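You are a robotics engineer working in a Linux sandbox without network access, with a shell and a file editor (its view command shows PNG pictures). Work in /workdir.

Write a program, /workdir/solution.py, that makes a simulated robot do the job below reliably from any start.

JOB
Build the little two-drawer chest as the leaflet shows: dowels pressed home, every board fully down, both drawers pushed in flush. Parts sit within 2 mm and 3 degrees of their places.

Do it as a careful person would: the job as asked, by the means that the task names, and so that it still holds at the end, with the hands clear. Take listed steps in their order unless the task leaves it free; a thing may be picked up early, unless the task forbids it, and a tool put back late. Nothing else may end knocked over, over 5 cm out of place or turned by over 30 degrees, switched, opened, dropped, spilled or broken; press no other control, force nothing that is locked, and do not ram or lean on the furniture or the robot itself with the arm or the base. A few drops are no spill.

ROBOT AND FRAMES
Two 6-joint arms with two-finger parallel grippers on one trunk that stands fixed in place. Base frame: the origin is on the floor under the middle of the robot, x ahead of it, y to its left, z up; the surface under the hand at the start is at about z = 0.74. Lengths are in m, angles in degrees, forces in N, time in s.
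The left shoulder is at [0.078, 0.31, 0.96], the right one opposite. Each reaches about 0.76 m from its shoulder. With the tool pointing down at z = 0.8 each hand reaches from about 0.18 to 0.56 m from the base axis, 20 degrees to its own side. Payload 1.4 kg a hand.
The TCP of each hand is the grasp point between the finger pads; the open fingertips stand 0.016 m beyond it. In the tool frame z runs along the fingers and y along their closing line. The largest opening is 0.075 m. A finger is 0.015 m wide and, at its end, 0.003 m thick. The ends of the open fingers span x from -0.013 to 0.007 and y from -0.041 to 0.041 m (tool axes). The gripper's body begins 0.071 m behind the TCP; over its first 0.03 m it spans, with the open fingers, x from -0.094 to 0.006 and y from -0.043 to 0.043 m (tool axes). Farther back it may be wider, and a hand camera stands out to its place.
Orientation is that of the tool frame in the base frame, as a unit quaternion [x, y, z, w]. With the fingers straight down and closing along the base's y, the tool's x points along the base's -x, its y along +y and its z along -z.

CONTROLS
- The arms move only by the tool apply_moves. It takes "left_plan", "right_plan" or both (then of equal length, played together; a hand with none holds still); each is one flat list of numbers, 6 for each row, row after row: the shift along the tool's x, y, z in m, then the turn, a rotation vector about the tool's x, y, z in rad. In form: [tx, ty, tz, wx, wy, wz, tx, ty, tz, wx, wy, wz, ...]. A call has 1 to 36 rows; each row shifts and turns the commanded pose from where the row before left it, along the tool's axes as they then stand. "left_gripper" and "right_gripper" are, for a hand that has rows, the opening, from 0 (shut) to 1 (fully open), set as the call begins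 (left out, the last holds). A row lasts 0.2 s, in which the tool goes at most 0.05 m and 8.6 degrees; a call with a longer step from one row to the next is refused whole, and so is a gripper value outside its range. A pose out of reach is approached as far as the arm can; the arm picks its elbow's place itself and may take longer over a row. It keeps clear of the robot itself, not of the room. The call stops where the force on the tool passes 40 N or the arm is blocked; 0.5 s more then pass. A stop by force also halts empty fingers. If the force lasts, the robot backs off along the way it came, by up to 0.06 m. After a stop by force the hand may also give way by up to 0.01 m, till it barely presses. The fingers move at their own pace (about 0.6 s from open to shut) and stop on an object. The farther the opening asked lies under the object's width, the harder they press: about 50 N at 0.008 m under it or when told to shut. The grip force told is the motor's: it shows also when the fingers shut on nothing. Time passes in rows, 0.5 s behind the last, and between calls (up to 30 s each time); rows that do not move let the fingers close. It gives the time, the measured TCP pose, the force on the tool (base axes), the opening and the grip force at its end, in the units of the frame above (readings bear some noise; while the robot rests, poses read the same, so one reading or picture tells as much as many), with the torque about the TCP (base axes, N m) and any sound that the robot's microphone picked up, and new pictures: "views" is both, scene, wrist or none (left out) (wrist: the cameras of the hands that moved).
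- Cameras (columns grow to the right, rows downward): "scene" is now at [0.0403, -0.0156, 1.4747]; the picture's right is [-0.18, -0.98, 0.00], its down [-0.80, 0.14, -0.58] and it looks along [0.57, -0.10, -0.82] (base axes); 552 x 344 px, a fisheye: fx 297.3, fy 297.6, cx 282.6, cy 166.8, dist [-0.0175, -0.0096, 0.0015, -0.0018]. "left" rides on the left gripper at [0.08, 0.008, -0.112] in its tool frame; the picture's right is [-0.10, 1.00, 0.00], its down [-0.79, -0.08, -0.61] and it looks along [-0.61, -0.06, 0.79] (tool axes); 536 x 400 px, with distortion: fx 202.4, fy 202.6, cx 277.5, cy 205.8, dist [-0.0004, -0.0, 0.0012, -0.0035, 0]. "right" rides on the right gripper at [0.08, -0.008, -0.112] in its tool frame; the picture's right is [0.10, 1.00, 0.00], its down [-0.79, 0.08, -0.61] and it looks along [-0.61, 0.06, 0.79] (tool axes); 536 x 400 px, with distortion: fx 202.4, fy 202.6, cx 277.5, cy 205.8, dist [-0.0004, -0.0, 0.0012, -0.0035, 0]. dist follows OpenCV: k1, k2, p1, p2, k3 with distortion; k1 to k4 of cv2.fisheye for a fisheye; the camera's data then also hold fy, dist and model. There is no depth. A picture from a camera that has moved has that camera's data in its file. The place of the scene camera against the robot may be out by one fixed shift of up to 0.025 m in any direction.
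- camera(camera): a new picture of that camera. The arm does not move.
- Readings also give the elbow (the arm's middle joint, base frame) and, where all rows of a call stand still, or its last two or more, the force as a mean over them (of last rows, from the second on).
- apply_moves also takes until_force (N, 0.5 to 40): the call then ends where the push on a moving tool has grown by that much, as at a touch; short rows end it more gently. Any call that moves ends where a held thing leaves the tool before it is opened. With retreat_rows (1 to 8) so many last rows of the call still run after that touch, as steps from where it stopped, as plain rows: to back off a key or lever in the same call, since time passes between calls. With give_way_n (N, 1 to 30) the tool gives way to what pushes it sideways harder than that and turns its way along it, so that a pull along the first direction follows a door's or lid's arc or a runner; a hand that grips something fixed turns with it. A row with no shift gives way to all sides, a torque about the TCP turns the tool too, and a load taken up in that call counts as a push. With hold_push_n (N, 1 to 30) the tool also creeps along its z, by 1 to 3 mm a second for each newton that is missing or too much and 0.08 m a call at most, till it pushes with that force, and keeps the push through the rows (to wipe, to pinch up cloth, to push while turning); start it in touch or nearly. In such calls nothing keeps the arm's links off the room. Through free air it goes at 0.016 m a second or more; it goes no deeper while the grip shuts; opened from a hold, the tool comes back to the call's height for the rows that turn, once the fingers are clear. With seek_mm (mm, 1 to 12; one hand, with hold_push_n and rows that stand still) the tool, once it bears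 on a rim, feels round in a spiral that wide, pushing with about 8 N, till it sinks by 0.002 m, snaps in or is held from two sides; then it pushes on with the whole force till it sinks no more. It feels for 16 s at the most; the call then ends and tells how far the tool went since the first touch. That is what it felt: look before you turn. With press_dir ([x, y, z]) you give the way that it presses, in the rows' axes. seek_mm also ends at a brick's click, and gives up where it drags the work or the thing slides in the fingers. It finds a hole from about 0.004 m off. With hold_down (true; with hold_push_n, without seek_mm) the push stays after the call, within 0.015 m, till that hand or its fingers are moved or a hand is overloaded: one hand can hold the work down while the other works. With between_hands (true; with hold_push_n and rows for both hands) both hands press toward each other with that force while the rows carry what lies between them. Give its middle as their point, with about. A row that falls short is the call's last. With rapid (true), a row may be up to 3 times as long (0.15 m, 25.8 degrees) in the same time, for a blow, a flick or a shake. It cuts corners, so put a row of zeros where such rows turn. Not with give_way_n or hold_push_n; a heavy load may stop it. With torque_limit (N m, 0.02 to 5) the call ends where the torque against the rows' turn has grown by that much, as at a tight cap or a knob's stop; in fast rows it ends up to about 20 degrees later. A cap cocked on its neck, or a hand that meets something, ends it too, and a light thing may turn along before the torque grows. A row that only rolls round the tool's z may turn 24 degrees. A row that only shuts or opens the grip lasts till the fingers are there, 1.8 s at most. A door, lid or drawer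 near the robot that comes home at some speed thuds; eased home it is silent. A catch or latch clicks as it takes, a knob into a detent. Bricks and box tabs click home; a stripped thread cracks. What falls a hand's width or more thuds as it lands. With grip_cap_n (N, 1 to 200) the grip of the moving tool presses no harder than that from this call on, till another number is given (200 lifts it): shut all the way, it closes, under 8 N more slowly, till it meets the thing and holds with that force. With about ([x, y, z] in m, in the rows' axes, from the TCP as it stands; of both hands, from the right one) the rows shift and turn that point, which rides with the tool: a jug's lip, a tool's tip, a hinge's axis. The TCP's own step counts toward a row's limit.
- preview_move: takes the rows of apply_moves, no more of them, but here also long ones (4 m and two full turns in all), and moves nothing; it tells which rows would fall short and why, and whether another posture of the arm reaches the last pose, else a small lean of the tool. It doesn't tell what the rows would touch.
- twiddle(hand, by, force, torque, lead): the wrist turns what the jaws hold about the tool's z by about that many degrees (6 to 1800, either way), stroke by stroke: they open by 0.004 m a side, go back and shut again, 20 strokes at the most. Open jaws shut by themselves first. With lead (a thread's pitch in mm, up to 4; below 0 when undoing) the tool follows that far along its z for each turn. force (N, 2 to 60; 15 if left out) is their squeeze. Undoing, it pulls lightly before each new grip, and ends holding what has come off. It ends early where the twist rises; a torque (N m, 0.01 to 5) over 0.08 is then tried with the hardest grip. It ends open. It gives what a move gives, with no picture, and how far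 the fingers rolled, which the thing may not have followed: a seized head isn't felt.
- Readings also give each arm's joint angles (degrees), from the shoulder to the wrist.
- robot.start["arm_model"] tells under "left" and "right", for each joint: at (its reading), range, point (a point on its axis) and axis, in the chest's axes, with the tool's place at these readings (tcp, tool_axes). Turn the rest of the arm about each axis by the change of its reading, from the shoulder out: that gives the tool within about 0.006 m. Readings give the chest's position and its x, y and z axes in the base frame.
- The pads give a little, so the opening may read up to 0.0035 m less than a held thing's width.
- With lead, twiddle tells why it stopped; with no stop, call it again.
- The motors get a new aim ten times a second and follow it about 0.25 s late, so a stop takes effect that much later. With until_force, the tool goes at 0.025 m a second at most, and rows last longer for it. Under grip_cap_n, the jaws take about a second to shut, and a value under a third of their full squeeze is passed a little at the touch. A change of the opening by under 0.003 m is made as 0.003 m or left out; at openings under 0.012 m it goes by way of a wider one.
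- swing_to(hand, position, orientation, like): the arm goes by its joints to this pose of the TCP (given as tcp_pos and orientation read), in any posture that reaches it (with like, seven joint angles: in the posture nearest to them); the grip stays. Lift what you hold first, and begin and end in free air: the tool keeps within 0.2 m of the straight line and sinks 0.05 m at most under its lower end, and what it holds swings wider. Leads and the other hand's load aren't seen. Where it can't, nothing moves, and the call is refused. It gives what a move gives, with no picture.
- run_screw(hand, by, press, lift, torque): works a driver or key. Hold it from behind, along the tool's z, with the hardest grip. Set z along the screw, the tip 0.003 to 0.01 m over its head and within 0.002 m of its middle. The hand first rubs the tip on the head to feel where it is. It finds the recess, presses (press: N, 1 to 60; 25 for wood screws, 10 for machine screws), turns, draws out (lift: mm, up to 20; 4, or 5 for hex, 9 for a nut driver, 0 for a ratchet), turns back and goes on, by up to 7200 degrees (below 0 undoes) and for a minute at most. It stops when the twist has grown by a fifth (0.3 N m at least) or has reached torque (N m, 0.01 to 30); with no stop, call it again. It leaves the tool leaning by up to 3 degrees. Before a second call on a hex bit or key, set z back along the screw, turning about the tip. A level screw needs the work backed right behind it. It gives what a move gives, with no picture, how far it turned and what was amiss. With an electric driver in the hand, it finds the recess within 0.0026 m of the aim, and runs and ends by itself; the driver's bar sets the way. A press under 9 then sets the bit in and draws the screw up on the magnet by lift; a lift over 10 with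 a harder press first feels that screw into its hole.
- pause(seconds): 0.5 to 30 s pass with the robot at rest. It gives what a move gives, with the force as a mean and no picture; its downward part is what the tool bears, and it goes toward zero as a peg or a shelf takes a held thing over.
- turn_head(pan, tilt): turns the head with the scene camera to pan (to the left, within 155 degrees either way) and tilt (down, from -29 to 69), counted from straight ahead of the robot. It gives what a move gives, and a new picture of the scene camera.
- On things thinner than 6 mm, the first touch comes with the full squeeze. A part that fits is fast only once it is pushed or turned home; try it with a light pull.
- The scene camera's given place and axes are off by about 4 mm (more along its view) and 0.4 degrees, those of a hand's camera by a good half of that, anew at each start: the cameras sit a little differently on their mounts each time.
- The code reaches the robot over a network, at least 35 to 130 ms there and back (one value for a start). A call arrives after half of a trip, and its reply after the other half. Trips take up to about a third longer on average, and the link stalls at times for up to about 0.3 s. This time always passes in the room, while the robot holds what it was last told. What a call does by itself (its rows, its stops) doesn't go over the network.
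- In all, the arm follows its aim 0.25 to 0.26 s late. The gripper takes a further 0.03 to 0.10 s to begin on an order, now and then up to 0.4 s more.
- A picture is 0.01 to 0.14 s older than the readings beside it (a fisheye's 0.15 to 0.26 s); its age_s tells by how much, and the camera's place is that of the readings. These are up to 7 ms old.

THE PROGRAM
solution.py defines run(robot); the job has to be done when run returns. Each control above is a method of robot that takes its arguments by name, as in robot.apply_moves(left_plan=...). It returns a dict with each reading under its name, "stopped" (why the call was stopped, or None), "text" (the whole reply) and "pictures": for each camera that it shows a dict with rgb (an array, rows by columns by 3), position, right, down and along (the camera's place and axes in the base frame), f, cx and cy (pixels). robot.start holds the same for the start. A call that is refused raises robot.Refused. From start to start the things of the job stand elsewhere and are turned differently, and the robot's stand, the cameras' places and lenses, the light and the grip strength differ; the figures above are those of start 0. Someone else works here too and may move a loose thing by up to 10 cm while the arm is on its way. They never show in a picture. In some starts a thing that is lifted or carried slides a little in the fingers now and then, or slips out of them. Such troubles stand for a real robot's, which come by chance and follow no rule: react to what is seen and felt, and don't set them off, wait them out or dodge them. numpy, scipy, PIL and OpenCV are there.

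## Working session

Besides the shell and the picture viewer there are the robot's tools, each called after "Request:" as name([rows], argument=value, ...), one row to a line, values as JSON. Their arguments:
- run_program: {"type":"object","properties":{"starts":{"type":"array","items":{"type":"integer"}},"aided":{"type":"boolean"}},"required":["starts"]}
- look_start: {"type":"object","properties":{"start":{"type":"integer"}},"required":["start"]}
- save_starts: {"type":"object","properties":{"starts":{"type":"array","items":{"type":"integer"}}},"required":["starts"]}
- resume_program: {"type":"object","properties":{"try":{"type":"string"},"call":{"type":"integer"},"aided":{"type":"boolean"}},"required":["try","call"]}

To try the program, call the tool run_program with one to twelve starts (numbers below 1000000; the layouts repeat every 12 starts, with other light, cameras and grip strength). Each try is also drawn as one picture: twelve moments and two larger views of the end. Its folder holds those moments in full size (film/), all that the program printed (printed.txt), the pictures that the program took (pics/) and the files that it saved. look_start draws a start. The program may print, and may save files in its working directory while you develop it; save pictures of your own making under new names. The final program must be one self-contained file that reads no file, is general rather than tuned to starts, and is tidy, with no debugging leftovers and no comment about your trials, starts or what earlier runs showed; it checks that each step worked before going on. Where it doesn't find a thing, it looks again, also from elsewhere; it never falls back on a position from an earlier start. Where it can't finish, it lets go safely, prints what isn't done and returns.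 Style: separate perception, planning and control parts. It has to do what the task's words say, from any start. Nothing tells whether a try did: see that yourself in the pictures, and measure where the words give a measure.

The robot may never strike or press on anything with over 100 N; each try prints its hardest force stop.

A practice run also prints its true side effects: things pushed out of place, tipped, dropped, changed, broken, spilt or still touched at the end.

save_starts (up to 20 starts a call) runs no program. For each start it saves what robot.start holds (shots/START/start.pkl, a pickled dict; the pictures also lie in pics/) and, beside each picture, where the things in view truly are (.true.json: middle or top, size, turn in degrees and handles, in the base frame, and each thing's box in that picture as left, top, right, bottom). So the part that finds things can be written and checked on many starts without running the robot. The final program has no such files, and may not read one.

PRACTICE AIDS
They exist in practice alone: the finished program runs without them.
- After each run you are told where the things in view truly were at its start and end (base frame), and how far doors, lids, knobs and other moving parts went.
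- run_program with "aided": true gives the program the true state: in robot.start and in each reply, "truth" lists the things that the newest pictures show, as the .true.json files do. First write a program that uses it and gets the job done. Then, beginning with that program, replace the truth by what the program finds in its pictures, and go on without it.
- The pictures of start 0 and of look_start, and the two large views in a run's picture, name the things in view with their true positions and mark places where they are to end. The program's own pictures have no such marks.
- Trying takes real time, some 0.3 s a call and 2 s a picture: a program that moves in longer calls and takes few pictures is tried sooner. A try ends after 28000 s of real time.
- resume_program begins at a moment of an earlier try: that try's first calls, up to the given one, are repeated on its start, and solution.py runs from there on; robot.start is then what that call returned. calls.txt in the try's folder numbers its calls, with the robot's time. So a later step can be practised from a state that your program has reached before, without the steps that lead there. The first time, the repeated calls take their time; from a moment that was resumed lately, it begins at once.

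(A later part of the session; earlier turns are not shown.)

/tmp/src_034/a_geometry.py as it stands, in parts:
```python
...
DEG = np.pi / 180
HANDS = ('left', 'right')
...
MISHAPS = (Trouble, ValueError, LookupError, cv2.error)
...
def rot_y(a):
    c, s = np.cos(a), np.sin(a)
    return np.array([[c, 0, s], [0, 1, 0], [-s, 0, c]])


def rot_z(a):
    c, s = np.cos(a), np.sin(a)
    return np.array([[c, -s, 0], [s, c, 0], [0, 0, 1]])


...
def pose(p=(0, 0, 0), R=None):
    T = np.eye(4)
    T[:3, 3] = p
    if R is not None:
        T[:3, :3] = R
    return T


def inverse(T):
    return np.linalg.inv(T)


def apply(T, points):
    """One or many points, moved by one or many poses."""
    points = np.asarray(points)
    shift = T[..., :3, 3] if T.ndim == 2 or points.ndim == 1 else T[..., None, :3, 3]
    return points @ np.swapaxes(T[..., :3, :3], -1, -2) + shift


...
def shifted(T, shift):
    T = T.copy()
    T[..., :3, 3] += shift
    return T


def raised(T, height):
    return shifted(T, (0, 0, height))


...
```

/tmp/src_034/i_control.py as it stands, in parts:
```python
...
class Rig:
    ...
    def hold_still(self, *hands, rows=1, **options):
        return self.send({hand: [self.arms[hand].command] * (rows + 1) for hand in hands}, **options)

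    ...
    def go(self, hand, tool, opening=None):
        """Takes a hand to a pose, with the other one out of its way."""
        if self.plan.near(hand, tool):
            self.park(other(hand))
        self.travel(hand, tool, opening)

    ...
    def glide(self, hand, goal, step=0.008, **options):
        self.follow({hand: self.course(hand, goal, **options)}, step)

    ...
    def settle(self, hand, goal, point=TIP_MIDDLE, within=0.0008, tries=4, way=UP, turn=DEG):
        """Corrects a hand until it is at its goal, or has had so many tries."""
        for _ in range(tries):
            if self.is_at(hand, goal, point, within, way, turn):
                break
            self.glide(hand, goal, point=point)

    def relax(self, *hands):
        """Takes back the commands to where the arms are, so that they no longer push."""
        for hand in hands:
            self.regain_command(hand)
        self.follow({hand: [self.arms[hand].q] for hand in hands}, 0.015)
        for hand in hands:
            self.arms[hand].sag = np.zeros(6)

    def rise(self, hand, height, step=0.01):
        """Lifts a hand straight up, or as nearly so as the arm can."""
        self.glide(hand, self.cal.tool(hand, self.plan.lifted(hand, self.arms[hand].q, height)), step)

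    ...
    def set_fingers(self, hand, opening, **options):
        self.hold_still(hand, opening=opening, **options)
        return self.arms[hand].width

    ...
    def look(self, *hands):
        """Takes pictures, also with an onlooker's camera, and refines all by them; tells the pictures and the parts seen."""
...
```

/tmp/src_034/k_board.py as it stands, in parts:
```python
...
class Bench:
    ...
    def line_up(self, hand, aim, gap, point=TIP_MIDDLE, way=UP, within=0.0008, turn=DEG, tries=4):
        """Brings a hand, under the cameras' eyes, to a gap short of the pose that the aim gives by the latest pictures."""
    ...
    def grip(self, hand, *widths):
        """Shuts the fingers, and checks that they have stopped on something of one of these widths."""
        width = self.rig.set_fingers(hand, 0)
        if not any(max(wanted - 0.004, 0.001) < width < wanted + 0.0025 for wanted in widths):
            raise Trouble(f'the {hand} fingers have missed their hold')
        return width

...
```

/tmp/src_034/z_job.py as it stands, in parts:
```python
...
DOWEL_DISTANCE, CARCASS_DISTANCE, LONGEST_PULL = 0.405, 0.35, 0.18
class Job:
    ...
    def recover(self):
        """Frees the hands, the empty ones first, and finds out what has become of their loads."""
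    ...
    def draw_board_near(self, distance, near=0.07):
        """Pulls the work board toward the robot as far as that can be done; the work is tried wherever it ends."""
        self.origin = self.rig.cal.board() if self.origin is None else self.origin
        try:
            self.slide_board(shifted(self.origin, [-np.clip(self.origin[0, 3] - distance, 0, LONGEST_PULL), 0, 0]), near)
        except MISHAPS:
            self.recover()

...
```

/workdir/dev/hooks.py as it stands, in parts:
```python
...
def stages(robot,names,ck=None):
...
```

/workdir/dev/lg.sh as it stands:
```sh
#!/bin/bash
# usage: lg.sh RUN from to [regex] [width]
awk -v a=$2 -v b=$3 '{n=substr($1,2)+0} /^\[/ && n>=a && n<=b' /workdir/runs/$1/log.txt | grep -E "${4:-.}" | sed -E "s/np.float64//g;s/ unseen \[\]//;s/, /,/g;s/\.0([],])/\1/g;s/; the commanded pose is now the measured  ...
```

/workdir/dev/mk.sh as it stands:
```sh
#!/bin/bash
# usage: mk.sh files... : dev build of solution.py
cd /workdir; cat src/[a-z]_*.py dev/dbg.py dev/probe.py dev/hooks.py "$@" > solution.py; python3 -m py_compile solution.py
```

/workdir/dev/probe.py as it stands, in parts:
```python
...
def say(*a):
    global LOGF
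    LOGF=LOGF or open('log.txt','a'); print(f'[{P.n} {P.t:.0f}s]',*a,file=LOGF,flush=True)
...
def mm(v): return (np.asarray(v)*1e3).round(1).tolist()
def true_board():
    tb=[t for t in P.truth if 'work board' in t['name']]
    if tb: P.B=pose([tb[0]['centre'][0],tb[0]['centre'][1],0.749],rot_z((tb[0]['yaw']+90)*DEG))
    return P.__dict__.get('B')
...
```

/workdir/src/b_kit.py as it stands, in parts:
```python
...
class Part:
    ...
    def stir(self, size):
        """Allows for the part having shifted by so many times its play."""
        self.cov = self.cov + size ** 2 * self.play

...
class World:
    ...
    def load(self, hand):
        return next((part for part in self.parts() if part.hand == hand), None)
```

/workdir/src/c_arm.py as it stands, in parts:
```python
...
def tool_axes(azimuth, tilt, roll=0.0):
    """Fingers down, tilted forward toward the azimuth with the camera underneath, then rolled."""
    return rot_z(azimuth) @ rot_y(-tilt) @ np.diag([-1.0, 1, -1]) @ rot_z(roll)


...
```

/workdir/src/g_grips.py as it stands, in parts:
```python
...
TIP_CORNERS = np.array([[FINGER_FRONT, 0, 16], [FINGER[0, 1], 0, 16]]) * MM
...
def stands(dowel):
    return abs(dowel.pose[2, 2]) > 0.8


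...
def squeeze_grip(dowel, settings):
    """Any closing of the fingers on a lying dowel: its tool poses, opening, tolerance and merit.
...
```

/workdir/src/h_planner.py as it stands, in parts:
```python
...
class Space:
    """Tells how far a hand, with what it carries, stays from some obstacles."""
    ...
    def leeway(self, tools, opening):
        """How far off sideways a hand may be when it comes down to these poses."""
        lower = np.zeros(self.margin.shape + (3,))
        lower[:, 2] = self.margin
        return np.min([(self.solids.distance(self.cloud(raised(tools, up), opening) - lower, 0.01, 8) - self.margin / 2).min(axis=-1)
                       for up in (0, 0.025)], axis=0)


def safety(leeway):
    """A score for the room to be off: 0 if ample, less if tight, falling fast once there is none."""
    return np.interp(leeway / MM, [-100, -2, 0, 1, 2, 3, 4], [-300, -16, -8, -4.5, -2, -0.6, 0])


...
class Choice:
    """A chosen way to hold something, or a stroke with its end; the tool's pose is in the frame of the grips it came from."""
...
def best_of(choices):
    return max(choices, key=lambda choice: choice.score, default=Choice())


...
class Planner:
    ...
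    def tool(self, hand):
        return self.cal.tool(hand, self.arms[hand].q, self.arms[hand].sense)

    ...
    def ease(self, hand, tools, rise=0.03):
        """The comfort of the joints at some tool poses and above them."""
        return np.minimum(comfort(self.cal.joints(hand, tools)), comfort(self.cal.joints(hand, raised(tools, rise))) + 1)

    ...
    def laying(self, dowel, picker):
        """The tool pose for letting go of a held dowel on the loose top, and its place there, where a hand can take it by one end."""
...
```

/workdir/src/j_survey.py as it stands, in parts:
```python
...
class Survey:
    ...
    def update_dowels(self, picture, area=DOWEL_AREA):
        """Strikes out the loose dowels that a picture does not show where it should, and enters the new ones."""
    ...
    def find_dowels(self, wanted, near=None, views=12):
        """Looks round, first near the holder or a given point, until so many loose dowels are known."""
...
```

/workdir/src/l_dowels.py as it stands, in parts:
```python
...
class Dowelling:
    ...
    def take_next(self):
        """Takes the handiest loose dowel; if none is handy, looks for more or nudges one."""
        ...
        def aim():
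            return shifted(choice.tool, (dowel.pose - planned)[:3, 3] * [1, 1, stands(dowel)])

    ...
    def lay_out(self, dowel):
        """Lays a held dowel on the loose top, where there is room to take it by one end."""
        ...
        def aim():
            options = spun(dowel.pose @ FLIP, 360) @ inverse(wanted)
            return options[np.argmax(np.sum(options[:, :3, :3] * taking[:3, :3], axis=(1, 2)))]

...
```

```bash
cd /workdir; cat dev/probe.py | head -30; cat > dev/x_cap.py <<'E'
def trials(job):
    dw,rig,w,sv=job.dowelling,job.rig,job.world,job.survey; rng=np.random.default_rng(int(P.robot.start['right_tcp_pos'][0]*1e4))
    sv.find_dowels(6); stats=[]
    def truth(d):
        B=true_board(); cs=[apply(inverse(B),t['centre']) for t in P.truth if 'dowel' in t['name']]
        return min(cs,key=lambda c:np.linalg.norm(c-d.pose[:3,3])) if cs else np.zeros(3)
    def onto_plinth():
        while not any(d.hand for d in w.dowels):
            try: dw.take_next()
            except MISHAPS: job.recover()
        d=next(d for d in w.dowels if d.hand); top=w.top.pose; h=d.hand
        real=w.top; w.top=copy.copy(real); w.top.pose=pose((0.085,0,0.002))
        things=rig.plan.things; rig.plan.things=lambda ignore=():[p for p in things(ignore) if p is not w.top]+[real]
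        try: tool,place=rig.plan.laying(d,h)
        finally: w.top=real; del rig.plan.things
        rig.plan.laying=lambda *a:(tool,place)
        try: dw.lay_out(d)
        finally: del rig.plan.laying
        return d
    d=None
    for n in range(54):
      try:
        if d is None or d not in w.dowels or np.abs(d.pose[:2,3]-[0.085,0]).max()>0.12 or d.pose[2,3]<0.015: d=onto_plinth()
        skew,tilt=[(60,40),(40,40),(65,10)][n//3%3]; cap=[0,4,10][n%3]; opts=[]
        a=np.arctan2(d.pose[1,2],d.pose[0,2])
        for h in HANDS:
            for az in (a+skew*DEG,a-skew*DEG,a+np.pi+skew*DEG,a+np.pi-skew*DEG):
                tools,opening,tol,m=squeeze_grip(d,[az,tilt*DEG,0,0,0,0.008])
                opts.append(Choice(rig.plan.ease(h,np.array(tools)).min()+safety(Space(rig.plan.things([d])).leeway(tools[0],opening)),h,tools[0],opening))
        c=best_of(opts); h=c.hand
        if c.score<-6: say('skip'); d=None if rng.random()<0.3 else d; continue
        planned=d.pose; aim=lambda:shifted(c.tool,(d.pose-planned)[:3,3]*[1,1,0])
        rig.go(h,raised(c.tool,0.025),c.opening); d.stir(0.6); rig.look(h)
        job.bench.line_up(h,aim,0.011); rig.glide(h,raised(aim(),-0.0015),0.005)
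        before=truth(d); t0=P.t; w1=None
        if cap: w1=rig.set_fingers(h,0,grip_cap_n=cap); t1=P.t-t0; mid=truth(d); wd=rig.set_fingers(h,0,grip_cap_n=200)
        else: wd=rig.set_fingers(h,0); t1=0; mid=before
        after=truth(d); say('CAP',cap,skew,tilt,'w1',w1 and mm(w1),'t',round(t1,1),round(P.t-t0,1),'w',mm(wd),'mid',round(np.linalg.norm(mid-before)*1e3),'moved',round(np.linalg.norm(after-before)*1e3))
        rig.set_fingers(h,wd+0.008); rig.relax(h); rig.rise(h,0.04); w.dowels.remove(d); old=list(w.dowels)
        sv.update_dowels(rig.look(h)[0][0])
        if w.dowels==old: sv.find_dowels(len(old)+1,d.pose[:3,3],2)
        new=[x for x in w.dowels if x not in old]; d=min(new,key=lambda x:np.linalg.norm(x.pose[:3,3]-planned[:3,3])) if new else None
      except MISHAPS: say(traceback.format_exc()); job.recover(); d=None
def run(robot): stages(robot,[lambda j:j.draw_board_near(DOWEL_DISTANCE),trials])
E
dev/mk.sh dev/x_cap.py
```

```text
import types,traceback
def register():
    m=types.ModuleType(Part.__module__); m.__dict__.update(globals()); sys.modules[Part.__module__]=m
def strip(r):
    o=dict(r); o.pop('text',None)
    if 'pictures' in o: o['pictures']={c:{k:v for k,v in p.items() if k!='rgb'} for c,p in o['pictures'].items()}
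    return o
LOGF=None
def say(*a):
    global LOGF
    LOGF=LOGF or open('log.txt','a'); print(f'[{P.n} {P.t:.0f}s]',*a,file=LOGF,flush=True)
class Probe:
    def __init__(s,robot): s.robot=robot; s.start=robot.start; s.Refused=robot.Refused; s.n=0; s.t=0; s.log=[('start',{},strip(s.start))]; s.truth={}; s.note(s.start); s.looks=0
    def note(s,r):
        s.t=r.get('t',s.t); s.force={h:np.round(r.get(h+'_wrist_force',[0,0,0])).astype(int).tolist() for h in HANDS}
        if 'truth' in r: s.truth=r['truth']
    def __getattr__(s,name):
        if name.startswith('__'): raise AttributeError(name)
        def f(**k):
            s.n+=1; r=getattr(s.robot,name)(**k); s.log.append((name,k,strip(r))); s.note(r)
            odd={a:b for a,b in r.items() if a=='heard' or ' hand' in a or 'went since' in a or (a=='stopped' and b)}
            if odd: say('  !',odd)
            return r
        return f
class Pk(pickle.Pickler):
    def persistent_id(s,o): return 'robot' if isinstance(o,Probe) else None
class Un(pickle.Unpickler):
    def persistent_id(s,o): return None
    def persistent_load(s,i): return P
def keep(job,name):
```

Request:
run_program(starts=[129,127], aided=true)

```text
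start 129: the program ran to its end; ended at 644 s after 367 calls; force stops 0; side effects: dc dowel0 is still touched; picture: runs/038_start129/film.png
truly, at the start (base frame, m): chest plinth middle [0.585, 0.1, 0.757], turned -90.0 degrees; chest side middle [0.5, 0.379, 0.791], turned -90.0 degrees; chest partition middle [0.494, 0.285, 0.791], turned -90.0 degrees; chest side middle [0.5, 0.332, 0.791], turned -90.0 degrees; hardboard back middle [0.5, 0.422, 0.786], turned 0.0 degrees; chest top middle [0.4, 0.1, 0.794], turned -90.0 degrees; trinket drawer middle [0.415, -0.18, 0.785], turned -90.0 degrees; trinket drawer middle [0.582, -0.2, 0.785], turned 78.0 degrees; fluted dowel middle [0.442, -0.048, 0.753], turned -50.0 degrees; fluted dowel middle [0.478, -0.049, 0.753], turned 87.0 degrees; fluted dowel middle [0.585, -0.056, 0.753], turned 99.0 degrees; fluted dowel middle [0.522, -0.103, 0.753], turned 95.0 degrees; blue work board middle [0.5, 0.1, 0.757], turned -90.0 degrees; folded teal t-shirt middle [0.51, -0.433, 0.771], turned -89.0 degrees; folded teal t-shirt middle [0.518, -0.428, 0.75], turned -91.0 degrees
truly, at the end (base frame, m): chest plinth middle [0.509, 0.1, 0.757], turned -90.0 degrees; chest side middle [0.425, 0.38, 0.791], turned -90.0 degrees; chest partition middle [0.418, 0.286, 0.791], turned -90.0 degrees; chest side middle [0.425, 0.333, 0.791], turned -90.0 degrees; hardboard back middle [0.425, 0.423, 0.786], turned 0.0 degrees; chest top middle [0.324, 0.101, 0.794], turned -90.0 degrees; trinket drawer middle [0.339, -0.179, 0.785], turned -90.0 degrees; trinket drawer middle [0.506, -0.2, 0.785], turned 77.0 degrees; fluted dowel middle [0.448, 0.024, 0.835], turned -78.0 degrees; fluted dowel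 middle [0.367, -0.049, 0.753], turned -49.0 degrees; fluted dowel middle [0.697, -0.151, 0.744], turned 45.0 degrees; fluted dowel middle [0.476, 0.008, 0.77], turned 68.0 degrees; fluted dowel middle [0.509, -0.058, 0.753], turned -89.0 degrees; fluted dowel middle [0.446, -0.1, 0.753], turned 90.0 degrees; blue work board middle [0.424, 0.101, 0.757], turned -90.0 degrees; purple t-shirt middle [0.529, 0.607, 0.773], its own corners (two of the hem, then the upper outer ends) [[0.551, 0.551, 0.741], [0.504, 0.601, 0.741], [0.54, 0.713, 0.744], [0.565, 0.635, 0.741]], the middle of its top edge [0.559, 0.62, 0.802], 18% lying open
<lambda> 63 128; trials 367 644; calls 367 t 643.8 cpu 66

start 127: the program ran to its end; ended at 1333 s after 792 calls; force stops 0; side effects: none; picture: runs/038_start127/film.png
truly, at the start (base frame, m): chest plinth middle [0.571, 0.168, 0.757], turned -89.0 degrees; chest side middle [0.483, 0.446, 0.791], turned -89.0 degrees; chest partition middle [0.477, 0.352, 0.791], turned -89.0 degrees; chest side middle [0.483, 0.399, 0.791], turned -89.0 degrees; hardboard back middle [0.482, 0.489, 0.786], turned 1.0 degrees; chest top middle [0.386, 0.166, 0.794], turned -89.0 degrees; trinket drawer middle [0.404, -0.114, 0.785], turned -89.0 degrees; trinket drawer middle [0.607, -0.119, 0.785], turned -146.0 degrees; fluted dowel middle [0.395, -0.045, 0.753], turned 62.0 degrees; fluted dowel middle [0.483, 0.054, 0.753], turned 76.0 degrees; fluted dowel middle [0.436, 0.008, 0.753], turned -91.0 degrees; fluted dowel middle [0.678, 0.116, 0.744], turned 14.0 degrees; fluted dowel middle [0.416, -0.034, 0.753], turned 76.0 degrees; folded teal t-shirt middle [0.51, -0.383, 0.771], turned -89.0 degrees; blue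 work board middle [0.486, 0.167, 0.757], turned -89.0 degrees; folded teal t-shirt middle [0.518, -0.378, 0.75], turned -91.0 degrees
truly, at the end (base frame, m): chest plinth middle [0.503, 0.17, 0.757], turned -89.0 degrees; chest side middle [0.413, 0.445, 0.791], turned -90.0 degrees; chest side middle [0.413, 0.398, 0.791], turned -90.0 degrees; hardboard back middle [0.412, 0.488, 0.786], turned 0.0 degrees; chest top middle [0.315, 0.165, 0.794], turned -90.0 degrees; trinket drawer middle [0.332, -0.115, 0.785], turned -89.0 degrees; trinket drawer middle [0.535, -0.121, 0.785], turned -146.0 degrees; fluted dowel middle [0.533, 0.097, 0.77], turned 176.0 degrees; fluted dowel middle [0.364, 0.007, 0.753], turned -92.0 degrees; fluted dowel middle [0.678, 0.116, 0.744], turned 14.0 degrees; blue work board middle [0.415, 0.166, 0.757], turned -90.0 degrees; chest leaflet middle [0.841, 0.058, 0.873], turned -84.0 degrees; folded teal t-shirt middle [0.51, -0.383, 0.771], turned -89.0 degrees; folded teal t-shirt middle [0.518, -0.378, 0.75], turned -91.0 degrees
<lambda> 79 159; trials 792 1333; calls 792 t 1333.4 cpu 70
```

```bash
cd /workdir; grep -h CAP runs/038*/log.txt | cut -d' ' -f4- | sort -k2,3 -k1,1n; grep -h "Error\|Trouble" runs/038*/log.txt | sort | uniq -c
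```

```text
0 40 40 w1 None t 0 1.0 w 6.3 mid 0 moved 1
0 40 40 w1 None t 0 1.0 w 6.4 mid 0 moved 3
0 40 40 w1 None t 0 1.0 w 6.5 mid 0 moved 1
0 40 40 w1 None t 0 1.0 w 6.5 mid 0 moved 2
0 40 40 w1 None t 0 1.0 w 6.5 mid 0 moved 2
4 40 40 w1 6.4 t 2.3 3.1 w 6.4 mid 2 moved 2
4 40 40 w1 6.6 t 2.4 3.2 w 6.6 mid 1 moved 1
4 40 40 w1 7.0 t 2.5 3.3 w 7.0 mid 3 moved 3
4 40 40 w1 7.2 t 2.5 3.3 w 7.2 mid 2 moved 2
4 40 40 w1 7.3 t 2.4 3.2 w 7.3 mid 2 moved 2
10 40 40 w1 6.5 t 2.7 3.5 w 6.5 mid 3 moved 3
10 40 40 w1 6.6 t 2.4 3.2 w 6.6 mid 4 moved 4
10 40 40 w1 6.7 t 2.4 3.1 w 6.7 mid 3 moved 3
10 40 40 w1 6.7 t 2.4 3.2 w 6.7 mid 2 moved 2
10 40 40 w1 6.7 t 2.5 3.3 w 6.7 mid 3 moved 3
0 60 40 w1 None t 0 1.0 w 6.4 mid 0 moved 1
0 60 40 w1 None t 0 1.0 w 6.5 mid 0 moved 3
0 60 40 w1 None t 0 1.0 w 6.5 mid 0 moved 4
0 60 40 w1 None t 0 1.2 w 6.5 mid 0 moved 2
0 60 40 w1 None t 0 1.2 w 6.5 mid 0 moved 6
0 60 40 w1 None t 0 1.2 w 6.5 mid 0 moved 8
4 60 40 w1 6.4 t 2.7 3.5 w 6.2 mid 7 moved 7
4 60 40 w1 6.7 t 2.8 3.7 w 6.7 mid 9 moved 9
4 60 40 w1 6.9 t 3.0 3.8 w 6.9 mid 3 moved 3
4 60 40 w1 7.3 t 2.7 3.5 w 7.3 mid 10 moved 10
4 60 40 w1 7.3 t 2.7 3.5 w 7.3 mid 3 moved 3
4 60 40 w1 7.6 t 2.8 3.6 w 6.5 mid 13 moved 13
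10 60 40 w1 6.5 t 2.8 4.1 w 6.5 mid 7 moved 7
10 60 40 w1 6.6 t 3.0 3.8 w 6.6 mid 10 moved 10
10 60 40 w1 6.7 t 2.8 3.6 w 6.7 mid 5 moved 5
10 60 40 w1 6.7 t 2.8 3.6 w 6.7 mid 6 moved 6
10 60 40 w1 7.0 t 2.6 3.4 w 7.0 mid 6 moved 6
10 60 40 w1 7.0 t 2.8 3.6 w 7.0 mid 3 moved 3
0 65 10 w1 None t 0 1.0 w 27.8 mid 0 moved 0
0 65 10 w1 None t 0 1.0 w 27.9 mid 0 moved 0
0 65 10 w1 None t 0 1.0 w 27.9 mid 0 moved 0
0 65 10 w1 None t 0 1.0 w 27.9 mid 0 moved 1
0 65 10 w1 None t 0 1.1 w 0.0 mid 0 moved 64
0 65 10 w1 None t 0 1.1 w 27.8 mid 0 moved 1
0 65 10 w1 None t 0 1.1 w 27.9 mid 0 moved 0
4 65 10 w1 19.3 t 5.7 7.0 w 6.5 mid 6 moved 4
4 65 10 w1 28.6 t 1.9 3.3 w 27.8 mid 2 moved 3
4 65 10 w1 29.0 t 5.0 6.4 w 28.1 mid 1 moved 1
4 65 10 w1 6.7 t 2.8 3.6 w 6.7 mid 3 moved 3
10 65 10 w1 0.0 t 2.8 3.7 w 0.0 mid 26 moved 26
10 65 10 w1 0.0 t 3.2 4.0 w 0.0 mid 28 moved 28
10 65 10 w1 28.3 t 1.4 2.8 w 27.9 mid 1 moved 2
10 65 10 w1 28.3 t 1.6 2.4 w 27.9 mid 2 moved 1
10 65 10 w1 28.5 t 1.4 2.7 w 28.1 mid 0 moved 0
10 65 10 w1 28.6 t 1.2 2.5 w 28.1 mid 0 moved 1
     46     raise Trouble('there is no room to lay the dowel down')
      3     raise Trouble(fault)
      3 <run_path>.Trouble: stopped in row 1 (left hand): the held thing left the tool; the commanded pose is now the measured one
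     46 <run_path>.Trouble: there is no room to lay the dowel down
```

```bash
cd /workdir; python3 - <<'E'
import pickle,numpy as np
for run in ('127','129'):
  L=pickle.load(open(f'/workdir/runs/038_start{run}/log.pkl','rb'))
  for i,(n,a,r) in enumerate(L):
    if a.get('grip_cap_n',200)<200:
        h='left' if 'left_plan' in a else 'right'
        print(i,h[0],a['grip_cap_n'],[(round(L[j][2][h+'_width']*1e3,1),L[j][2][h+'_grasp_force'],round(L[j][2]['t']-L[j-1][2]['t'],1)) for j in (i,i+1,i+2)], L[i][2]['stopped'] or '',L[i+1][2]['stopped'] or '')
E
grep -h -B3 "left the tool" runs/038*/log.txt | grep '^\[' | cut -c1-150
```

```text
122 l 4 [(6.7, 22.4, 2.8), (6.7, 22.7, 0.9), (14.7, 0.1, 0.8)]  
135 l 10 [(6.7, 26.9, 2.8), (6.7, 27.4, 0.8), (14.7, 0.1, 1.1)]  
156 l 4 [(9.2, 0.0, 2.6), (0.0, 38.4, 0.9), (0.0, 38.8, 1.0)] stopped in row 1 (left hand): the held thing left the tool; the commanded pose is now the measured one 
193 l 10 [(28.3, 11.6, 1.4), (27.9, 49.3, 1.4), (35.8, 0.1, 1.1)]  
223 l 4 [(7.3, 7.2, 2.7), (7.3, 7.0, 0.8), (15.3, 0.1, 1.0)]  
239 l 10 [(7.0, 10.3, 2.8), (7.0, 10.0, 0.8), (15.1, 0.0, 1.1)]  
276 l 4 [(6.6, 35.4, 2.4), (6.6, 34.9, 0.8), (14.5, 0.0, 2.1)]  
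297 l 10 [(6.7, 28.9, 2.5), (6.7, 28.5, 0.8), (14.7, 0.0, 1.0)]  
320 l 4 [(29.0, 4.3, 5.0), (28.1, 48.6, 1.4), (36.0, 0.1, 1.0)]  
334 l 10 [(28.6, 6.5, 1.2), (28.1, 46.4, 1.3), (36.2, 1.6, 1.1)]  
365 l 4 [(6.9, 18.7, 3.0), (6.9, 18.7, 0.8), (14.9, 0.1, 1.9)]  
378 l 10 [(6.5, 49.8, 2.8), (6.5, 49.5, 1.3), (14.5, 0.4, 1.4)]  
400 l 4 [(7.0, 5.3, 2.5), (7.0, 6.3, 0.8), (15.1, 0.0, 0.8)]  
414 l 10 [(6.7, 22.7, 2.4), (6.7, 22.2, 0.8), (14.7, 0.1, 1.4)]  
435 l 4 [(27.6, 2.8, 1.4), (6.5, 50.1, 1.1), (6.5, 50.2, 0.8)]  stopped in row 1 (left hand): the held thing left the tool; the commanded pose is now the measured one
470 l 10 [(0.0, 12.1, 2.8), (0.0, 11.7, 0.9), (8.1, 0.1, 1.0)]  
494 l 4 [(7.6, 2.8, 2.8), (6.5, 50.1, 0.8), (14.4, 0.5, 1.3)]  
505 l 10 [(7.0, 12.7, 2.6), (7.0, 13.1, 0.8), (15.0, 0.1, 1.4)]  
528 l 4 [(7.3, 5.4, 2.4), (7.3, 5.3, 0.8), (15.4, 0.3, 1.0)]  
540 l 10 [(6.6, 37.2, 2.4), (6.6, 37.1, 0.8), (14.5, 0.0, 1.7)]  
567 l 4 [(28.3, 6.9, 1.2), (0.0, 35.9, 1.2), (0.0, 36.6, 0.9)]  stopped in row 1 (left hand): the held thing left the tool; the commanded pose is now the measured one
608 l 10 [(0.0, 25.9, 3.2), (0.0, 25.8, 0.8), (7.5, 0.1, 1.2)]  
636 l 4 [(19.3, 2.6, 5.7), (6.5, 49.5, 1.3), (14.4, 0.1, 1.0)]  
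662 l 10 [(28.5, 8.5, 1.4), (28.1, 48.7, 1.3), (36.0, 0.0, 1.1)]  
684 l 4 [(7.3, 6.7, 2.7), (7.3, 6.1, 0.8), (15.3, 0.1, 1.2)]  
697 l 10 [(6.6, 38.7, 3.0), (6.6, 39.3, 0.8), (14.5, 0.2, 1.1)]  
734 l 4 [(7.2, 7.1, 2.5), (7.2, 7.5, 0.8), (15.1, 0.0, 0.8)]  
745 l 10 [(6.5, 38.5, 2.7), (6.5, 38.1, 0.8), (14.5, 0.0, 1.9)]  
773 l 4 [(28.6, 6.4, 1.9), (27.8, 46.3, 1.4), (35.8, 0.6, 1.0)]  
787 l 10 [(28.3, 10.9, 1.6), (27.9, 48.6, 0.8), (35.8, 0.1, 1.0)]  
119 l 4 [(6.4, 52.6, 2.7), (6.2, 53.0, 0.8), (14.3, 0.1, 0.9)]  
142 l 10 [(6.7, 32.2, 2.8), (6.7, 31.7, 0.8), (14.5, 0.1, 1.8)]  
178 l 4 [(6.4, 36.6, 2.3), (6.4, 36.9, 0.8), (14.5, 0.0, 1.6)]  
193 l 10 [(6.7, 39.1, 2.4), (6.7, 39.2, 0.7), (14.5, 0.1, 1.0)]  
251 l 4 [(6.7, 24.1, 2.8), (6.7, 24.0, 0.8), (14.7, 0.1, 0.9)]  
[152 301s] look l [(264, 289)] unseen []
[153 303s] settle l [-0.3, -0.1, 1.5]
[154 304s] look l [(259, 284)] unseen []
[156 308s]   ! {'stopped': 'stopped in row 1 (left hand): the held thing left the tool; the commanded pose is now the measured one', 'stopped in row 1
[156 308s] TROUBLE stopped in row 1 (left hand): the held thing left the tool; the commanded pose is now the measured one
[432 747s] settle l [-0.1, -0.4, -1.0]
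[433 748s] look l [(252, 270)] unseen []
[435 752s] fingers l 0.0 27.6 tip [93.5, -92.2, 18.0]
[436 753s]   ! {'stopped': 'stopped in row 1 (left hand): the held thing left the tool; the commanded pose is now the measured one', 'stopped in row 1
[436 753s] TROUBLE stopped in row 1 (left hand): the held thing left the tool; the commanded pose is now the measured one
[564 969s] settle l [0.3, 0.2, -0.9]
[565 970s] look l [(213, 239)] unseen [('dowel', (22, 7))]
[567 973s] fingers l 0.0 28.3 tip [115.7, -85.6, 17.4]
[568 975s]   ! {'stopped': 'stopped in row 1 (left hand): the held thing left the tool; the commanded pose is now the measured one', 'stopped in row 1
[568 975s] TROUBLE stopped in row 1 (left hand): the held thing left the tool; the commanded pose is now the measured one
```

```bash
cd /workdir; cat > dev/x_cap.py <<'E'
def trials(job):
    dw,rig,w,sv=job.dowelling,job.rig,job.world,job.survey; rng=np.random.default_rng(int(P.robot.start['right_tcp_pos'][0]*1e4))
    sv.find_dowels(6)
    def truth(d):
        B=true_board(); cs=[apply(inverse(B),t['centre']) for t in P.truth if 'dowel' in t['name']]
        return min(cs,key=lambda c:np.linalg.norm(c-d.pose[:3,3])) if cs else np.zeros(3)
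    def onto_plinth():
        for _ in range(8):
            if any(d.hand for d in w.dowels): break
            try: dw.take_next()
            except MISHAPS: job.recover()
        d=next(d for d in w.dowels if d.hand); h=d.hand; spot=np.array([0.075,0,0.017])
        ends=np.vstack([apply(d.grip,d.rounds[0][0]),TIP_CORNERS])
        turns=[tool_axes(az*DEG,t*DEG) for az in range(0,360,15) for t in range(-24,57,8)]
        tools=np.array([pose(spot-np.r_[R[:2]@d.grip[:3,3],(ends@R[2]).min()],R) for R in turns]); held=tools@d.grip
        i=np.argmax(rig.plan.ease(h,tools)-8*np.abs(held[:,2,2])+safety(Space(rig.plan.things()).leeway(raised(tools,0.005),0.04)))
        place=pose([*held[i,:2,3],0.021],rot_z(np.arctan2(held[i,1,2],held[i,0,2]))@rot_y(np.pi/2))
        rig.plan.laying=lambda *a:(tools[i],place)
        try: dw.lay_out(d)
        finally: del rig.plan.laying
        return d
    d=None; fails=0
    for n in range(120):
      try:
        if d is None or d not in w.dowels or np.abs((d.pose[:2,3]-[0.085,0])/[0.06,0.125]).max()>1 or d.pose[2,3]<0.015 or stands(d): d=onto_plinth()
        kind=n//2%3; mode=n%2; opts=[]
        skew,tilt,along,up=[(rng.uniform(0,12),5,rng.uniform(0.017,0.021),rng.uniform(0,0.002)),(rng.uniform(55,75),10,rng.uniform(-0.005,0.005),rng.uniform(0,0.002)),(rng.uniform(30,70),43,rng.uniform(-0.003,0.003),rng.uniform(0,0.0015))][kind]
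        a=np.arctan2(d.pose[1,2],d.pose[0,2])
        for h in HANDS:
            for az in (a+skew*DEG,a-skew*DEG,a+np.pi+skew*DEG,a+np.pi-skew*DEG):
                tools,opening,tol,m=squeeze_grip(d,[az,tilt*DEG,0,along,0,0.008])
                opts.append(Choice(rig.plan.ease(h,np.array(tools)).min()+safety(Space(rig.plan.things([d])).leeway(tools[0],opening))-(rig.tool(h)[2,3]>0.15),h,raised(tools[0],up),opening))
        c=best_of(opts); h=c.hand
        if c.score<-7: say('skip'); d=None if rng.random()<0.3 else d; continue
        planned=d.pose; aim=lambda:shifted(c.tool,(d.pose-planned)[:3,3]*[1,1,0])
        rig.go(h,raised(c.tool,0.02),c.opening); d.stir(0.6); rig.look(h)
        rig.settle(h,raised(aim(),0.011)); rig.glide(h,raised(aim(),-0.0015),0.005)
        before=truth(d); t0=P.t; ws=[]
        with contextlib.suppress(Trouble):
          if mode:
            for _ in range(12):
                was=rig.arms[h].width; ws.append(rig.set_fingers(h,max(was-0.0036,0)))
                if was-ws[-1]<0.0012: break
          else: rig.set_fingers(h,0)
        wd=rig.arms[h].width; F=P.log[-1][2][h+'_grasp_force']; rig.hold_still(h,rows=2)
        after=truth(d); say('CAP',kind,mode,round(skew),mm(along),mm(up),'t',round(P.t-t0,1),'w',mm(wd),'F',F,'moved',round(np.linalg.norm(after-before)*1e3),mm(ws))
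        rig.set_fingers(h,wd+0.008); rig.relax(h); rig.rise(h,0.04); w.dowels.remove(d); old=list(w.dowels)
        sv.update_dowels(rig.look(h)[0][0])
        if w.dowels==old: sv.find_dowels(len(old)+1,d.pose[:3,3],2)
        new=[x for x in w.dowels if x not in old]; d=min(new,key=lambda x:np.linalg.norm(x.pose[:3,3]-planned[:3,3])) if new else None
      except (*MISHAPS,StopIteration):
        say(traceback.format_exc()); job.recover(); d=None; fails+=1
        if fails>8: break
def run(robot): stages(robot,[lambda j:j.draw_board_near(DOWEL_DISTANCE),trials])
E
grep -n "^MISHAPS" src/*.py; dev/mk.sh dev/x_cap.py
```

```text
src/a_geometry.py:27:MISHAPS = (Trouble, ValueError, LookupError, cv2.error)
```

Request:
run_program(starts=[129,127], aided=true)

```text
start 129: the program ran to its end; ended at 3289 s after 2090 calls; force stops 0; side effects: none; picture: runs/039_start129/film.png
truly, at the start (base frame, m): chest plinth middle [0.585, 0.1, 0.757], turned -90.0 degrees; chest side middle [0.5, 0.379, 0.791], turned -90.0 degrees; chest partition middle [0.494, 0.285, 0.791], turned -90.0 degrees; chest side middle [0.5, 0.332, 0.791], turned -90.0 degrees; hardboard back middle [0.5, 0.422, 0.786], turned 0.0 degrees; chest top middle [0.4, 0.1, 0.794], turned -90.0 degrees; trinket drawer middle [0.415, -0.18, 0.785], turned -90.0 degrees; trinket drawer middle [0.582, -0.2, 0.785], turned 78.0 degrees; fluted dowel middle [0.442, -0.048, 0.753], turned -50.0 degrees; fluted dowel middle [0.478, -0.049, 0.753], turned 87.0 degrees; fluted dowel middle [0.585, -0.056, 0.753], turned 99.0 degrees; fluted dowel middle [0.522, -0.103, 0.753], turned 95.0 degrees; blue work board middle [0.5, 0.1, 0.757], turned -90.0 degrees; folded teal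 t-shirt middle [0.51, -0.433, 0.771], turned -89.0 degrees; folded teal t-shirt middle [0.518, -0.428, 0.75], turned -91.0 degrees
truly, at the end (base frame, m): chest plinth middle [0.507, 0.099, 0.757], turned -90.0 degrees; chest side middle [0.421, 0.378, 0.791], turned -90.0 degrees; chest partition middle [0.415, 0.284, 0.791], turned -90.0 degrees; chest side middle [0.421, 0.331, 0.791], turned -90.0 degrees; hardboard back middle [0.421, 0.421, 0.786], turned 0.0 degrees; chest top middle [0.291, 0.129, 0.794], turned -89.0 degrees; trinket drawer middle [0.338, -0.182, 0.785], turned -90.0 degrees; trinket drawer middle [0.505, -0.201, 0.785], turned 78.0 degrees; fluted dowel middle [0.513, 0.106, 0.77], turned 33.0 degrees; fluted dowel middle [0.697, -0.151, 0.744], turned 45.0 degrees; fluted dowel middle [0.671, 0.073, 0.744], turned 74.0 degrees; blue work board middle [0.422, 0.099, 0.757], turned -90.0 degrees; folded teal t-shirt middle [0.51, -0.433, 0.771], turned -89.0 degrees; folded teal t-shirt middle [0.518, -0.428, 0.75], turned -91.0 degrees; chest leaflet middle [0.848, 0.086, 0.873], turned -84.0 degrees
<lambda> 61 124; trials 2090 3288; calls 2090 t 3288.5 cpu 172

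start 127: the program ran to its end; ended at 2909 s after 1905 calls; force stops 0; side effects: none; picture: runs/039_start127/film.png
truly, at the start (base frame, m): chest plinth middle [0.571, 0.168, 0.757], turned -89.0 degrees; chest side middle [0.483, 0.446, 0.791], turned -89.0 degrees; chest partition middle [0.477, 0.352, 0.791], turned -89.0 degrees; chest side middle [0.483, 0.399, 0.791], turned -89.0 degrees; hardboard back middle [0.482, 0.489, 0.786], turned 1.0 degrees; chest top middle [0.386, 0.166, 0.794], turned -89.0 degrees; trinket drawer middle [0.404, -0.114, 0.785], turned -89.0 degrees; trinket drawer middle [0.607, -0.119, 0.785], turned -146.0 degrees; fluted dowel middle [0.395, -0.045, 0.753], turned 62.0 degrees; fluted dowel middle [0.483, 0.054, 0.753], turned 76.0 degrees; fluted dowel middle [0.436, 0.008, 0.753], turned -91.0 degrees; fluted dowel middle [0.678, 0.116, 0.744], turned 14.0 degrees; fluted dowel middle [0.416, -0.034, 0.753], turned 76.0 degrees; folded teal t-shirt middle [0.51, -0.383, 0.771], turned -89.0 degrees; blue work board middle [0.486, 0.167, 0.757], turned -89.0 degrees; folded teal t-shirt middle [0.518, -0.378, 0.75], turned -91.0 degrees
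truly, at the end (base frame, m): chest plinth middle [0.51, 0.166, 0.757], turned -89.0 degrees; chest side middle [0.42, 0.445, 0.791], turned -89.0 degrees; chest partition middle [0.415, 0.351, 0.791], turned -89.0 degrees; chest side middle [0.421, 0.398, 0.791], turned -89.0 degrees; chest top middle [0.324, 0.164, 0.794], turned -89.0 degrees; trinket drawer middle [0.343, -0.116, 0.785], turned -89.0 degrees; trinket drawer middle [0.547, -0.12, 0.785], turned -146.0 degrees; fluted dowel middle [0.494, 0.163, 0.77], turned -170.0 degrees; fluted dowel middle [0.374, 0.007, 0.753], turned -91.0 degrees; fluted dowel middle [0.678, 0.116, 0.744], turned 14.0 degrees; blue work board middle [0.424, 0.166, 0.757], turned -89.0 degrees; folded teal t-shirt middle [0.51, -0.383, 0.771], turned -89.0 degrees; folded teal t-shirt middle [0.518, -0.378, 0.75], turned -91.0 degrees; chest leaflet middle [0.841, 0.058, 0.873], turned -84.0 degrees
<lambda> 55 118; trials 1905 2909; calls 1905 t 2909.4 cpu 147
```

```bash
cd /workdir; python3 - <<'E'
import re,glob
rows=[l.split('CAP ')[1].split() for f in glob.glob('/workdir/runs/039*/log.txt') for l in open(f) if 'CAP' in l]
for k in '012':
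  for m in '01':
    s=[r for r in rows if r[0]==k and r[1]==m]
    print(k,m,'n',len(s),'miss moved',sorted(int(r[12]) for r in s if float(r[8])<5.3),'held',sorted((float(r[8]),round(float(r[10]))) for r in s if float(r[8])>=5.3))
E
grep -h CAP runs/039*/log.txt | awk '$5==1' | head -12 | cut -d' ' -f4-; grep -h "Error\|Trouble\|Stop" runs/039*/log.txt | sort | uniq -c
```

```text
0 0 n 36 miss moved [0, 113, 144] held [(6.1, 50), (6.2, 53), (6.3, 50), (6.3, 50), (6.3, 50), (6.3, 50), (6.4, 52), (6.4, 53), (6.4, 53), (6.4, 53), (6.4, 53), (6.4, 53), (6.4, 53), (6.4, 53), (6.4, 53), (6.4, 53), (6.4, 53), (6.5, 50), (6.5, 50), (6.5, 50), (6.5, 50), (6.5, 50), (6.5, 50), (6.5, 50), (6.5, 50), (6.5, 50), (6.5, 50), (6.5, 50), (6.5, 50), (6.5, 50), (6.6, 50), (6.6, 50), (13.6, 53)]
0 1 n 36 miss moved [1, 4, 7, 9, 19, 24, 35, 53, 109, 109, 117, 125, 171] held [(6.4, 41), (6.4, 47), (6.5, 37), (6.5, 40), (6.6, 38), (6.6, 38), (6.6, 39), (6.6, 40), (6.6, 40), (6.6, 40), (6.6, 41), (6.6, 42), (6.7, 39), (6.7, 42), (6.7, 43), (6.7, 43), (6.7, 44), (6.7, 44), (6.7, 44), (6.9, 14), (11.5, 0), (11.5, 0), (11.7, 0)]
1 0 n 35 miss moved [23, 31, 95, 104, 113, 114, 117] held [(6.4, 53), (6.4, 53), (6.4, 53), (6.4, 53), (6.4, 54), (6.5, 50), (6.5, 50), (6.5, 50), (6.5, 50), (6.5, 50), (6.7, 50), (6.7, 53), (6.7, 54), (28.1, 50), (28.1, 50), (28.2, 50), (28.3, 50), (28.5, 50), (28.5, 53), (28.5, 53), (28.6, 50), (28.6, 50), (28.6, 50), (28.6, 50), (28.8, 50), (28.8, 53), (28.8, 53), (29.0, 53)]
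1 1 n 36 miss moved [24, 27, 52, 56, 64, 108, 152] held [(6.1, 42), (6.4, 44), (6.4, 44), (6.6, 39), (6.6, 39), (6.6, 40), (6.6, 40), (6.6, 40), (6.6, 40), (6.6, 41), (6.6, 42), (6.7, 39), (6.7, 40), (6.7, 40), (6.7, 42), (6.7, 42), (6.7, 43), (6.7, 46), (6.9, 16), (6.9, 18), (11.5, 0), (14.3, 16), (28.3, 16), (28.5, 18), (28.8, 26), (29.0, 20), (29.0, 24), (29.1, 18), (29.3, 14)]
2 0 n 26 miss moved [20, 32, 47] held [(6.4, 52), (6.4, 53), (6.4, 53), (6.4, 53), (6.4, 53), (6.4, 53), (6.4, 53), (6.4, 53), (6.4, 53), (6.4, 53), (6.4, 53), (6.4, 54), (6.5, 50), (6.5, 50), (6.5, 50), (6.5, 50), (6.5, 50), (6.5, 50), (6.5, 50), (6.5, 50), (6.5, 51), (28.2, 50), (28.2, 50)]
2 1 n 19 miss moved [21] held [(6.4, 44), (6.4, 44), (6.4, 46), (6.5, 38), (6.5, 42), (6.6, 38), (6.6, 39), (6.6, 40), (6.6, 41), (6.6, 43), (6.7, 19), (6.7, 29), (6.7, 39), (6.7, 40), (6.7, 42), (6.7, 43), (6.7, 43), (28.8, 26)]
0 1 1 17.9 1.5 t 5.9 w 6.6 F 40.5 moved 1 [13.5, 9.2, 7.2, 6.6]
1 1 64 -2.6 0.7 t 11.2 w 6.6 F 40.3 moved 10 [32.4, 28.3, 24.4, 20.4, 16.3, 12.4, 9.0, 7.3, 6.6]
2 1 60 0.7 1.2 t 11.0 w 6.5 F 42.0 moved 10 [32.1, 28.1, 24.1, 20.1, 16.2, 12.2, 8.3, 7.0, 6.5]
0 1 12 20.7 0.9 t 8.6 w 1.8 F 0.0 moved 109 [18.1, 14.3, 11.2, 8.3, 6.5]
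1 1 73 3.3 0.8 t 4.7 w 29.1 F 17.6 moved 1 [32.7, 29.5, 29.1]
0 1 1 18.5 0.6 t 5.8 w 6.6 F 41.7 moved 1 [13.3, 8.5, 7.0, 6.6]
1 1 64 -3.5 1.3 t 11.4 w 6.6 F 41.6 moved 5 [33.8, 29.8, 25.8, 21.7, 17.8, 13.8, 9.6, 7.0, 6.6]
2 1 66 -0.0 0.8 t 11.9 w 6.6 F 39.4 moved 4 [33.8, 29.8, 26.2, 22.8, 18.7, 14.7, 10.6, 7.3, 6.6]
0 1 11 18.5 0.1 t 7.1 w 6.6 F 39.2 moved 1 [18.0, 13.9, 9.7, 6.6, 6.6]
1 1 59 -3.3 0.9 t 10.9 w 6.7 F 45.5 moved 9 [33.4, 29.3, 25.3, 21.1, 17.3, 14.1, 10.2, 6.7, 6.7]
2 1 60 1.3 1.4 t 10.0 w 6.6 F 43.0 moved 6 [32.5, 28.6, 24.6, 20.6, 16.6, 12.7, 6.9, 6.6]
0 1 9 18.7 1.4 t 9.3 w 0.0 F 38.7 moved 1 [16.6, 12.6, 9.2, 6.0, 3.0, 0.0, 0.0]
      2     raise Trouble(fault)
      2 <run_path>.Trouble: stopped in row 2 (left hand): the held thing left the tool; the commanded pose is now the measured one
```

```bash
cd /workdir; dev/lg.sh 037_start130 548 620 . 230 | head -70
```

```text
548 fingers l 0.0 14.4 tip [-19.9,184.8,54.1]
550 look l [(328,345)] ('held',(34,32),[-7.7,0.2,72.9],[-0.21,-0,-0.98])
553 look l [(240,255)] ('held',(35,33),[-8.2,0.2,73.2],[-0.2,-0,-0.98])
553 vantage r partition 0.9 [-52.8,-206.1,137.1]
555 look l [(219,239),(206,247)] ('held',(83,74),[-8,0,73.2],[-0.21,0,-0.98])
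562 settle l [0.8,-1.3,2.1]
563 look l [(222,240),(198,236)] ('held',(75,68),[-8,0.1,73.1],[-0.21,0,-0.98])
565 settle l [-0.4,-0.1,0.9]
566 look l [(225,242),(197,235)] ('held',(75,68),[-8,0,73.1],[-0.21,0,-0.98])
566 hover partition ([-0,0.2,38.6],[-0,0.1,0.2]) ([78,0,81],1,0) q [-45,53,52,59,-8,-48]
567 lower partition 14.0 stays -3.0 ([-0.5,-0.1,27.7],[0,0.1,0.1]) [2,-1,0]
568 lower partition 10.5 stays -1.7 ([0.3,-0.2,25.4],[0,-0.1,0.1]) [5,-5,-1]
569 press l (12,) None [-1,1,11] [65.1,-0.7,68.2] [([84.6,-0.4,13.9],[0.3,0,0.1])]
572 fingers l 26.4 26.2 tip [65.9,-0.8,69.6]
574 look l [(218,234),(196,231)]
574 vantage l partition 0.7 [-37.4,75.6,173.4]
574 vantage r partition 0.6 [37.3,-120.8,187.8]
577 look r [(206,236)]
577 == misfit partition 0.1 ([0.4,0,17.1],[0.1,-0.1,-0.1]) ([79,0,59],0,0) chest ([85,-0,0.4],[0.1,-0,0]) ([85,1,8],0,0)
577 == join partition ([0.4,0,17.1],[0.1,-0.1,-0.1]) ([79,0,59],0,0) ([85,-0,0.4],[0.1,-0,0]) ([85,1,8],0,0)
577 == take right side ([-0.5,231.4,0.4],[0,-0.2,-0.2]) ([-1,232,42],0,0) left -0.8 [6.5,0,71] [ 0.  0. -1.]
579 look l [(281,309)]
580 settle l [0.7,-0.9,0.4]
581 look l [(283,309)]
582 settle l [-0.1,0.5,-0.6]
583 look l [(254,290)]
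584 fingers l 0.0 14.4 tip [6.2,232,55.2]
586 look l [(271,304)] ('held',(40,31),[6.4,0.5,71.1],[-0,-0.01,-1])
586 == set_down right side ([-111,60.9,40.1],[0,-0.1,44.9])
588   ! {'stopped': 'row 5 (left hand): the held thing left the tool'}
588 TROUBLE row 5 (left hand): the held thing left the tool
588 == recover 
593 == relocate ['right side']
597   stray left side (51,12) [1,8.1,-0.3] 0.2
597 look l [(259,319)] unseen [('right side',(31,9))]
597 == recognise right side left False ([-0.2,232.4,0.4],[0,-0.2,0.1]) ([12,253,45],0,36)
599 look l [(142,188)] unseen [('right side',(44,12))]
599 == recognise right side left True ([13.3,228.3,11.8],[-35.6,0.3,0]) ([12,253,45],0,36)
601 == relocated [('drawer',([-121.6,-258.4,-0.2],[-0,-0.3,-67.4])),('drawer',([89.4,-251.5,0.1],[-0,-0.2,-62.1])),('top',([-101.1,30.7,25.1],[0,-0.1,0]))]
601 TROUBLE no hand can bring the right side to its place
601 == recover 
605 TROUBLE no hand can bring the right side to its place
605 == recover 
608 TROUBLE no hand can bring the right side to its place
608 == recover 
610 TROUBLE no hand can bring the right side to its place
610 == recover 
612 TROUBLE no hand can bring the right side to its place
612 == recover 
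614 TROUBLE no hand can bring the right side to its place
614 Traceback (most recent call last):
```

```bash
cd /workdir; for f in runs/02[7-9]*/log.txt runs/03[0-7]*/log.txt; do awk -v f=$(echo $f | cut -c6-17) '/== (take|lay_out|hand_over|insert|set_down|pass_on|pick)|^\[[0-9]+ [0-9]+s\] (hover|lower)/{last=$0} /TROUBLE.*(left the tool|slipped)/{print f, $1, substr(last,1,90)}' $f; done; ls runs | grep -c '^0\(2[7-9]\|3[0-7]\)'; ls runs | cut -c1-3 | uniq -c | tail -14 | tr '\n' ' '
```

```text
029_start84/ [671 [669 1293s] == pass_on back right -4.2 [97.8, -0.0, 67.3] [-0.64  0.   -0.77]
029_start88/ [571 [562 1152s] == take right side ([-0.1, 232.6, 0.1], [0.0, -0.2, -0.0]) ([2.1, 231.1, 42.0]
030_start100 [604 [603 1248s] == hand_over ('left', [2.0, 0.4, 18.4], [-0.7, -0.0, 0.71], 11.5)
030_start107 [670 [662 1300s] == take left side ([-0.0, 279.3, 0.3], [-0.0, -0.2, -0.1]) ([0.0, 279.0, 42.0]
030_start97/ [112 [111 250s] == lay_out ('left', [-3.7, -0.2, 12.7], [-0.01, 1.0, 0.01], 30.0)
030_start97/ [393 [392 792s] == insert ('left', [-0.5, 0.2, 16.9], [0.19, 0.01, 0.98], 14.0) (-42, 127.5)
034_start114 [493 [492 1005s] == lay_out ('right', [-5.3, 0.0, 15.5], [-0.97, 0.0, 0.25], 17.5)
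036_start117 [571 [560 1112s] == take partition ([0.1, 185.0, 0.2], [-0.1, -0.1, 0.1]) ([-6.0, 185.0, 42.0],
037_start128 [323 [322 661s] == lay_out ('right', [-1.2, 0.0, 16.1], [0.06, 1.0, 0.01], 20.5)
037_start130 [588 [586 1198s] == set_down right side ([-111.0, 60.9, 40.1], [0.0, -0.1, 44.9])
037_start136 [76 [75 192s] == lay_out ('left', [5.1, -0.1, 12.8], [0.84, -0.0, -0.54], 16.0)
65
      1 026       6 027       1 028      11 029      12 030       1 031       4 032       4 033      12 034       1 035       1 036      12 037       2 038       2 039 
```

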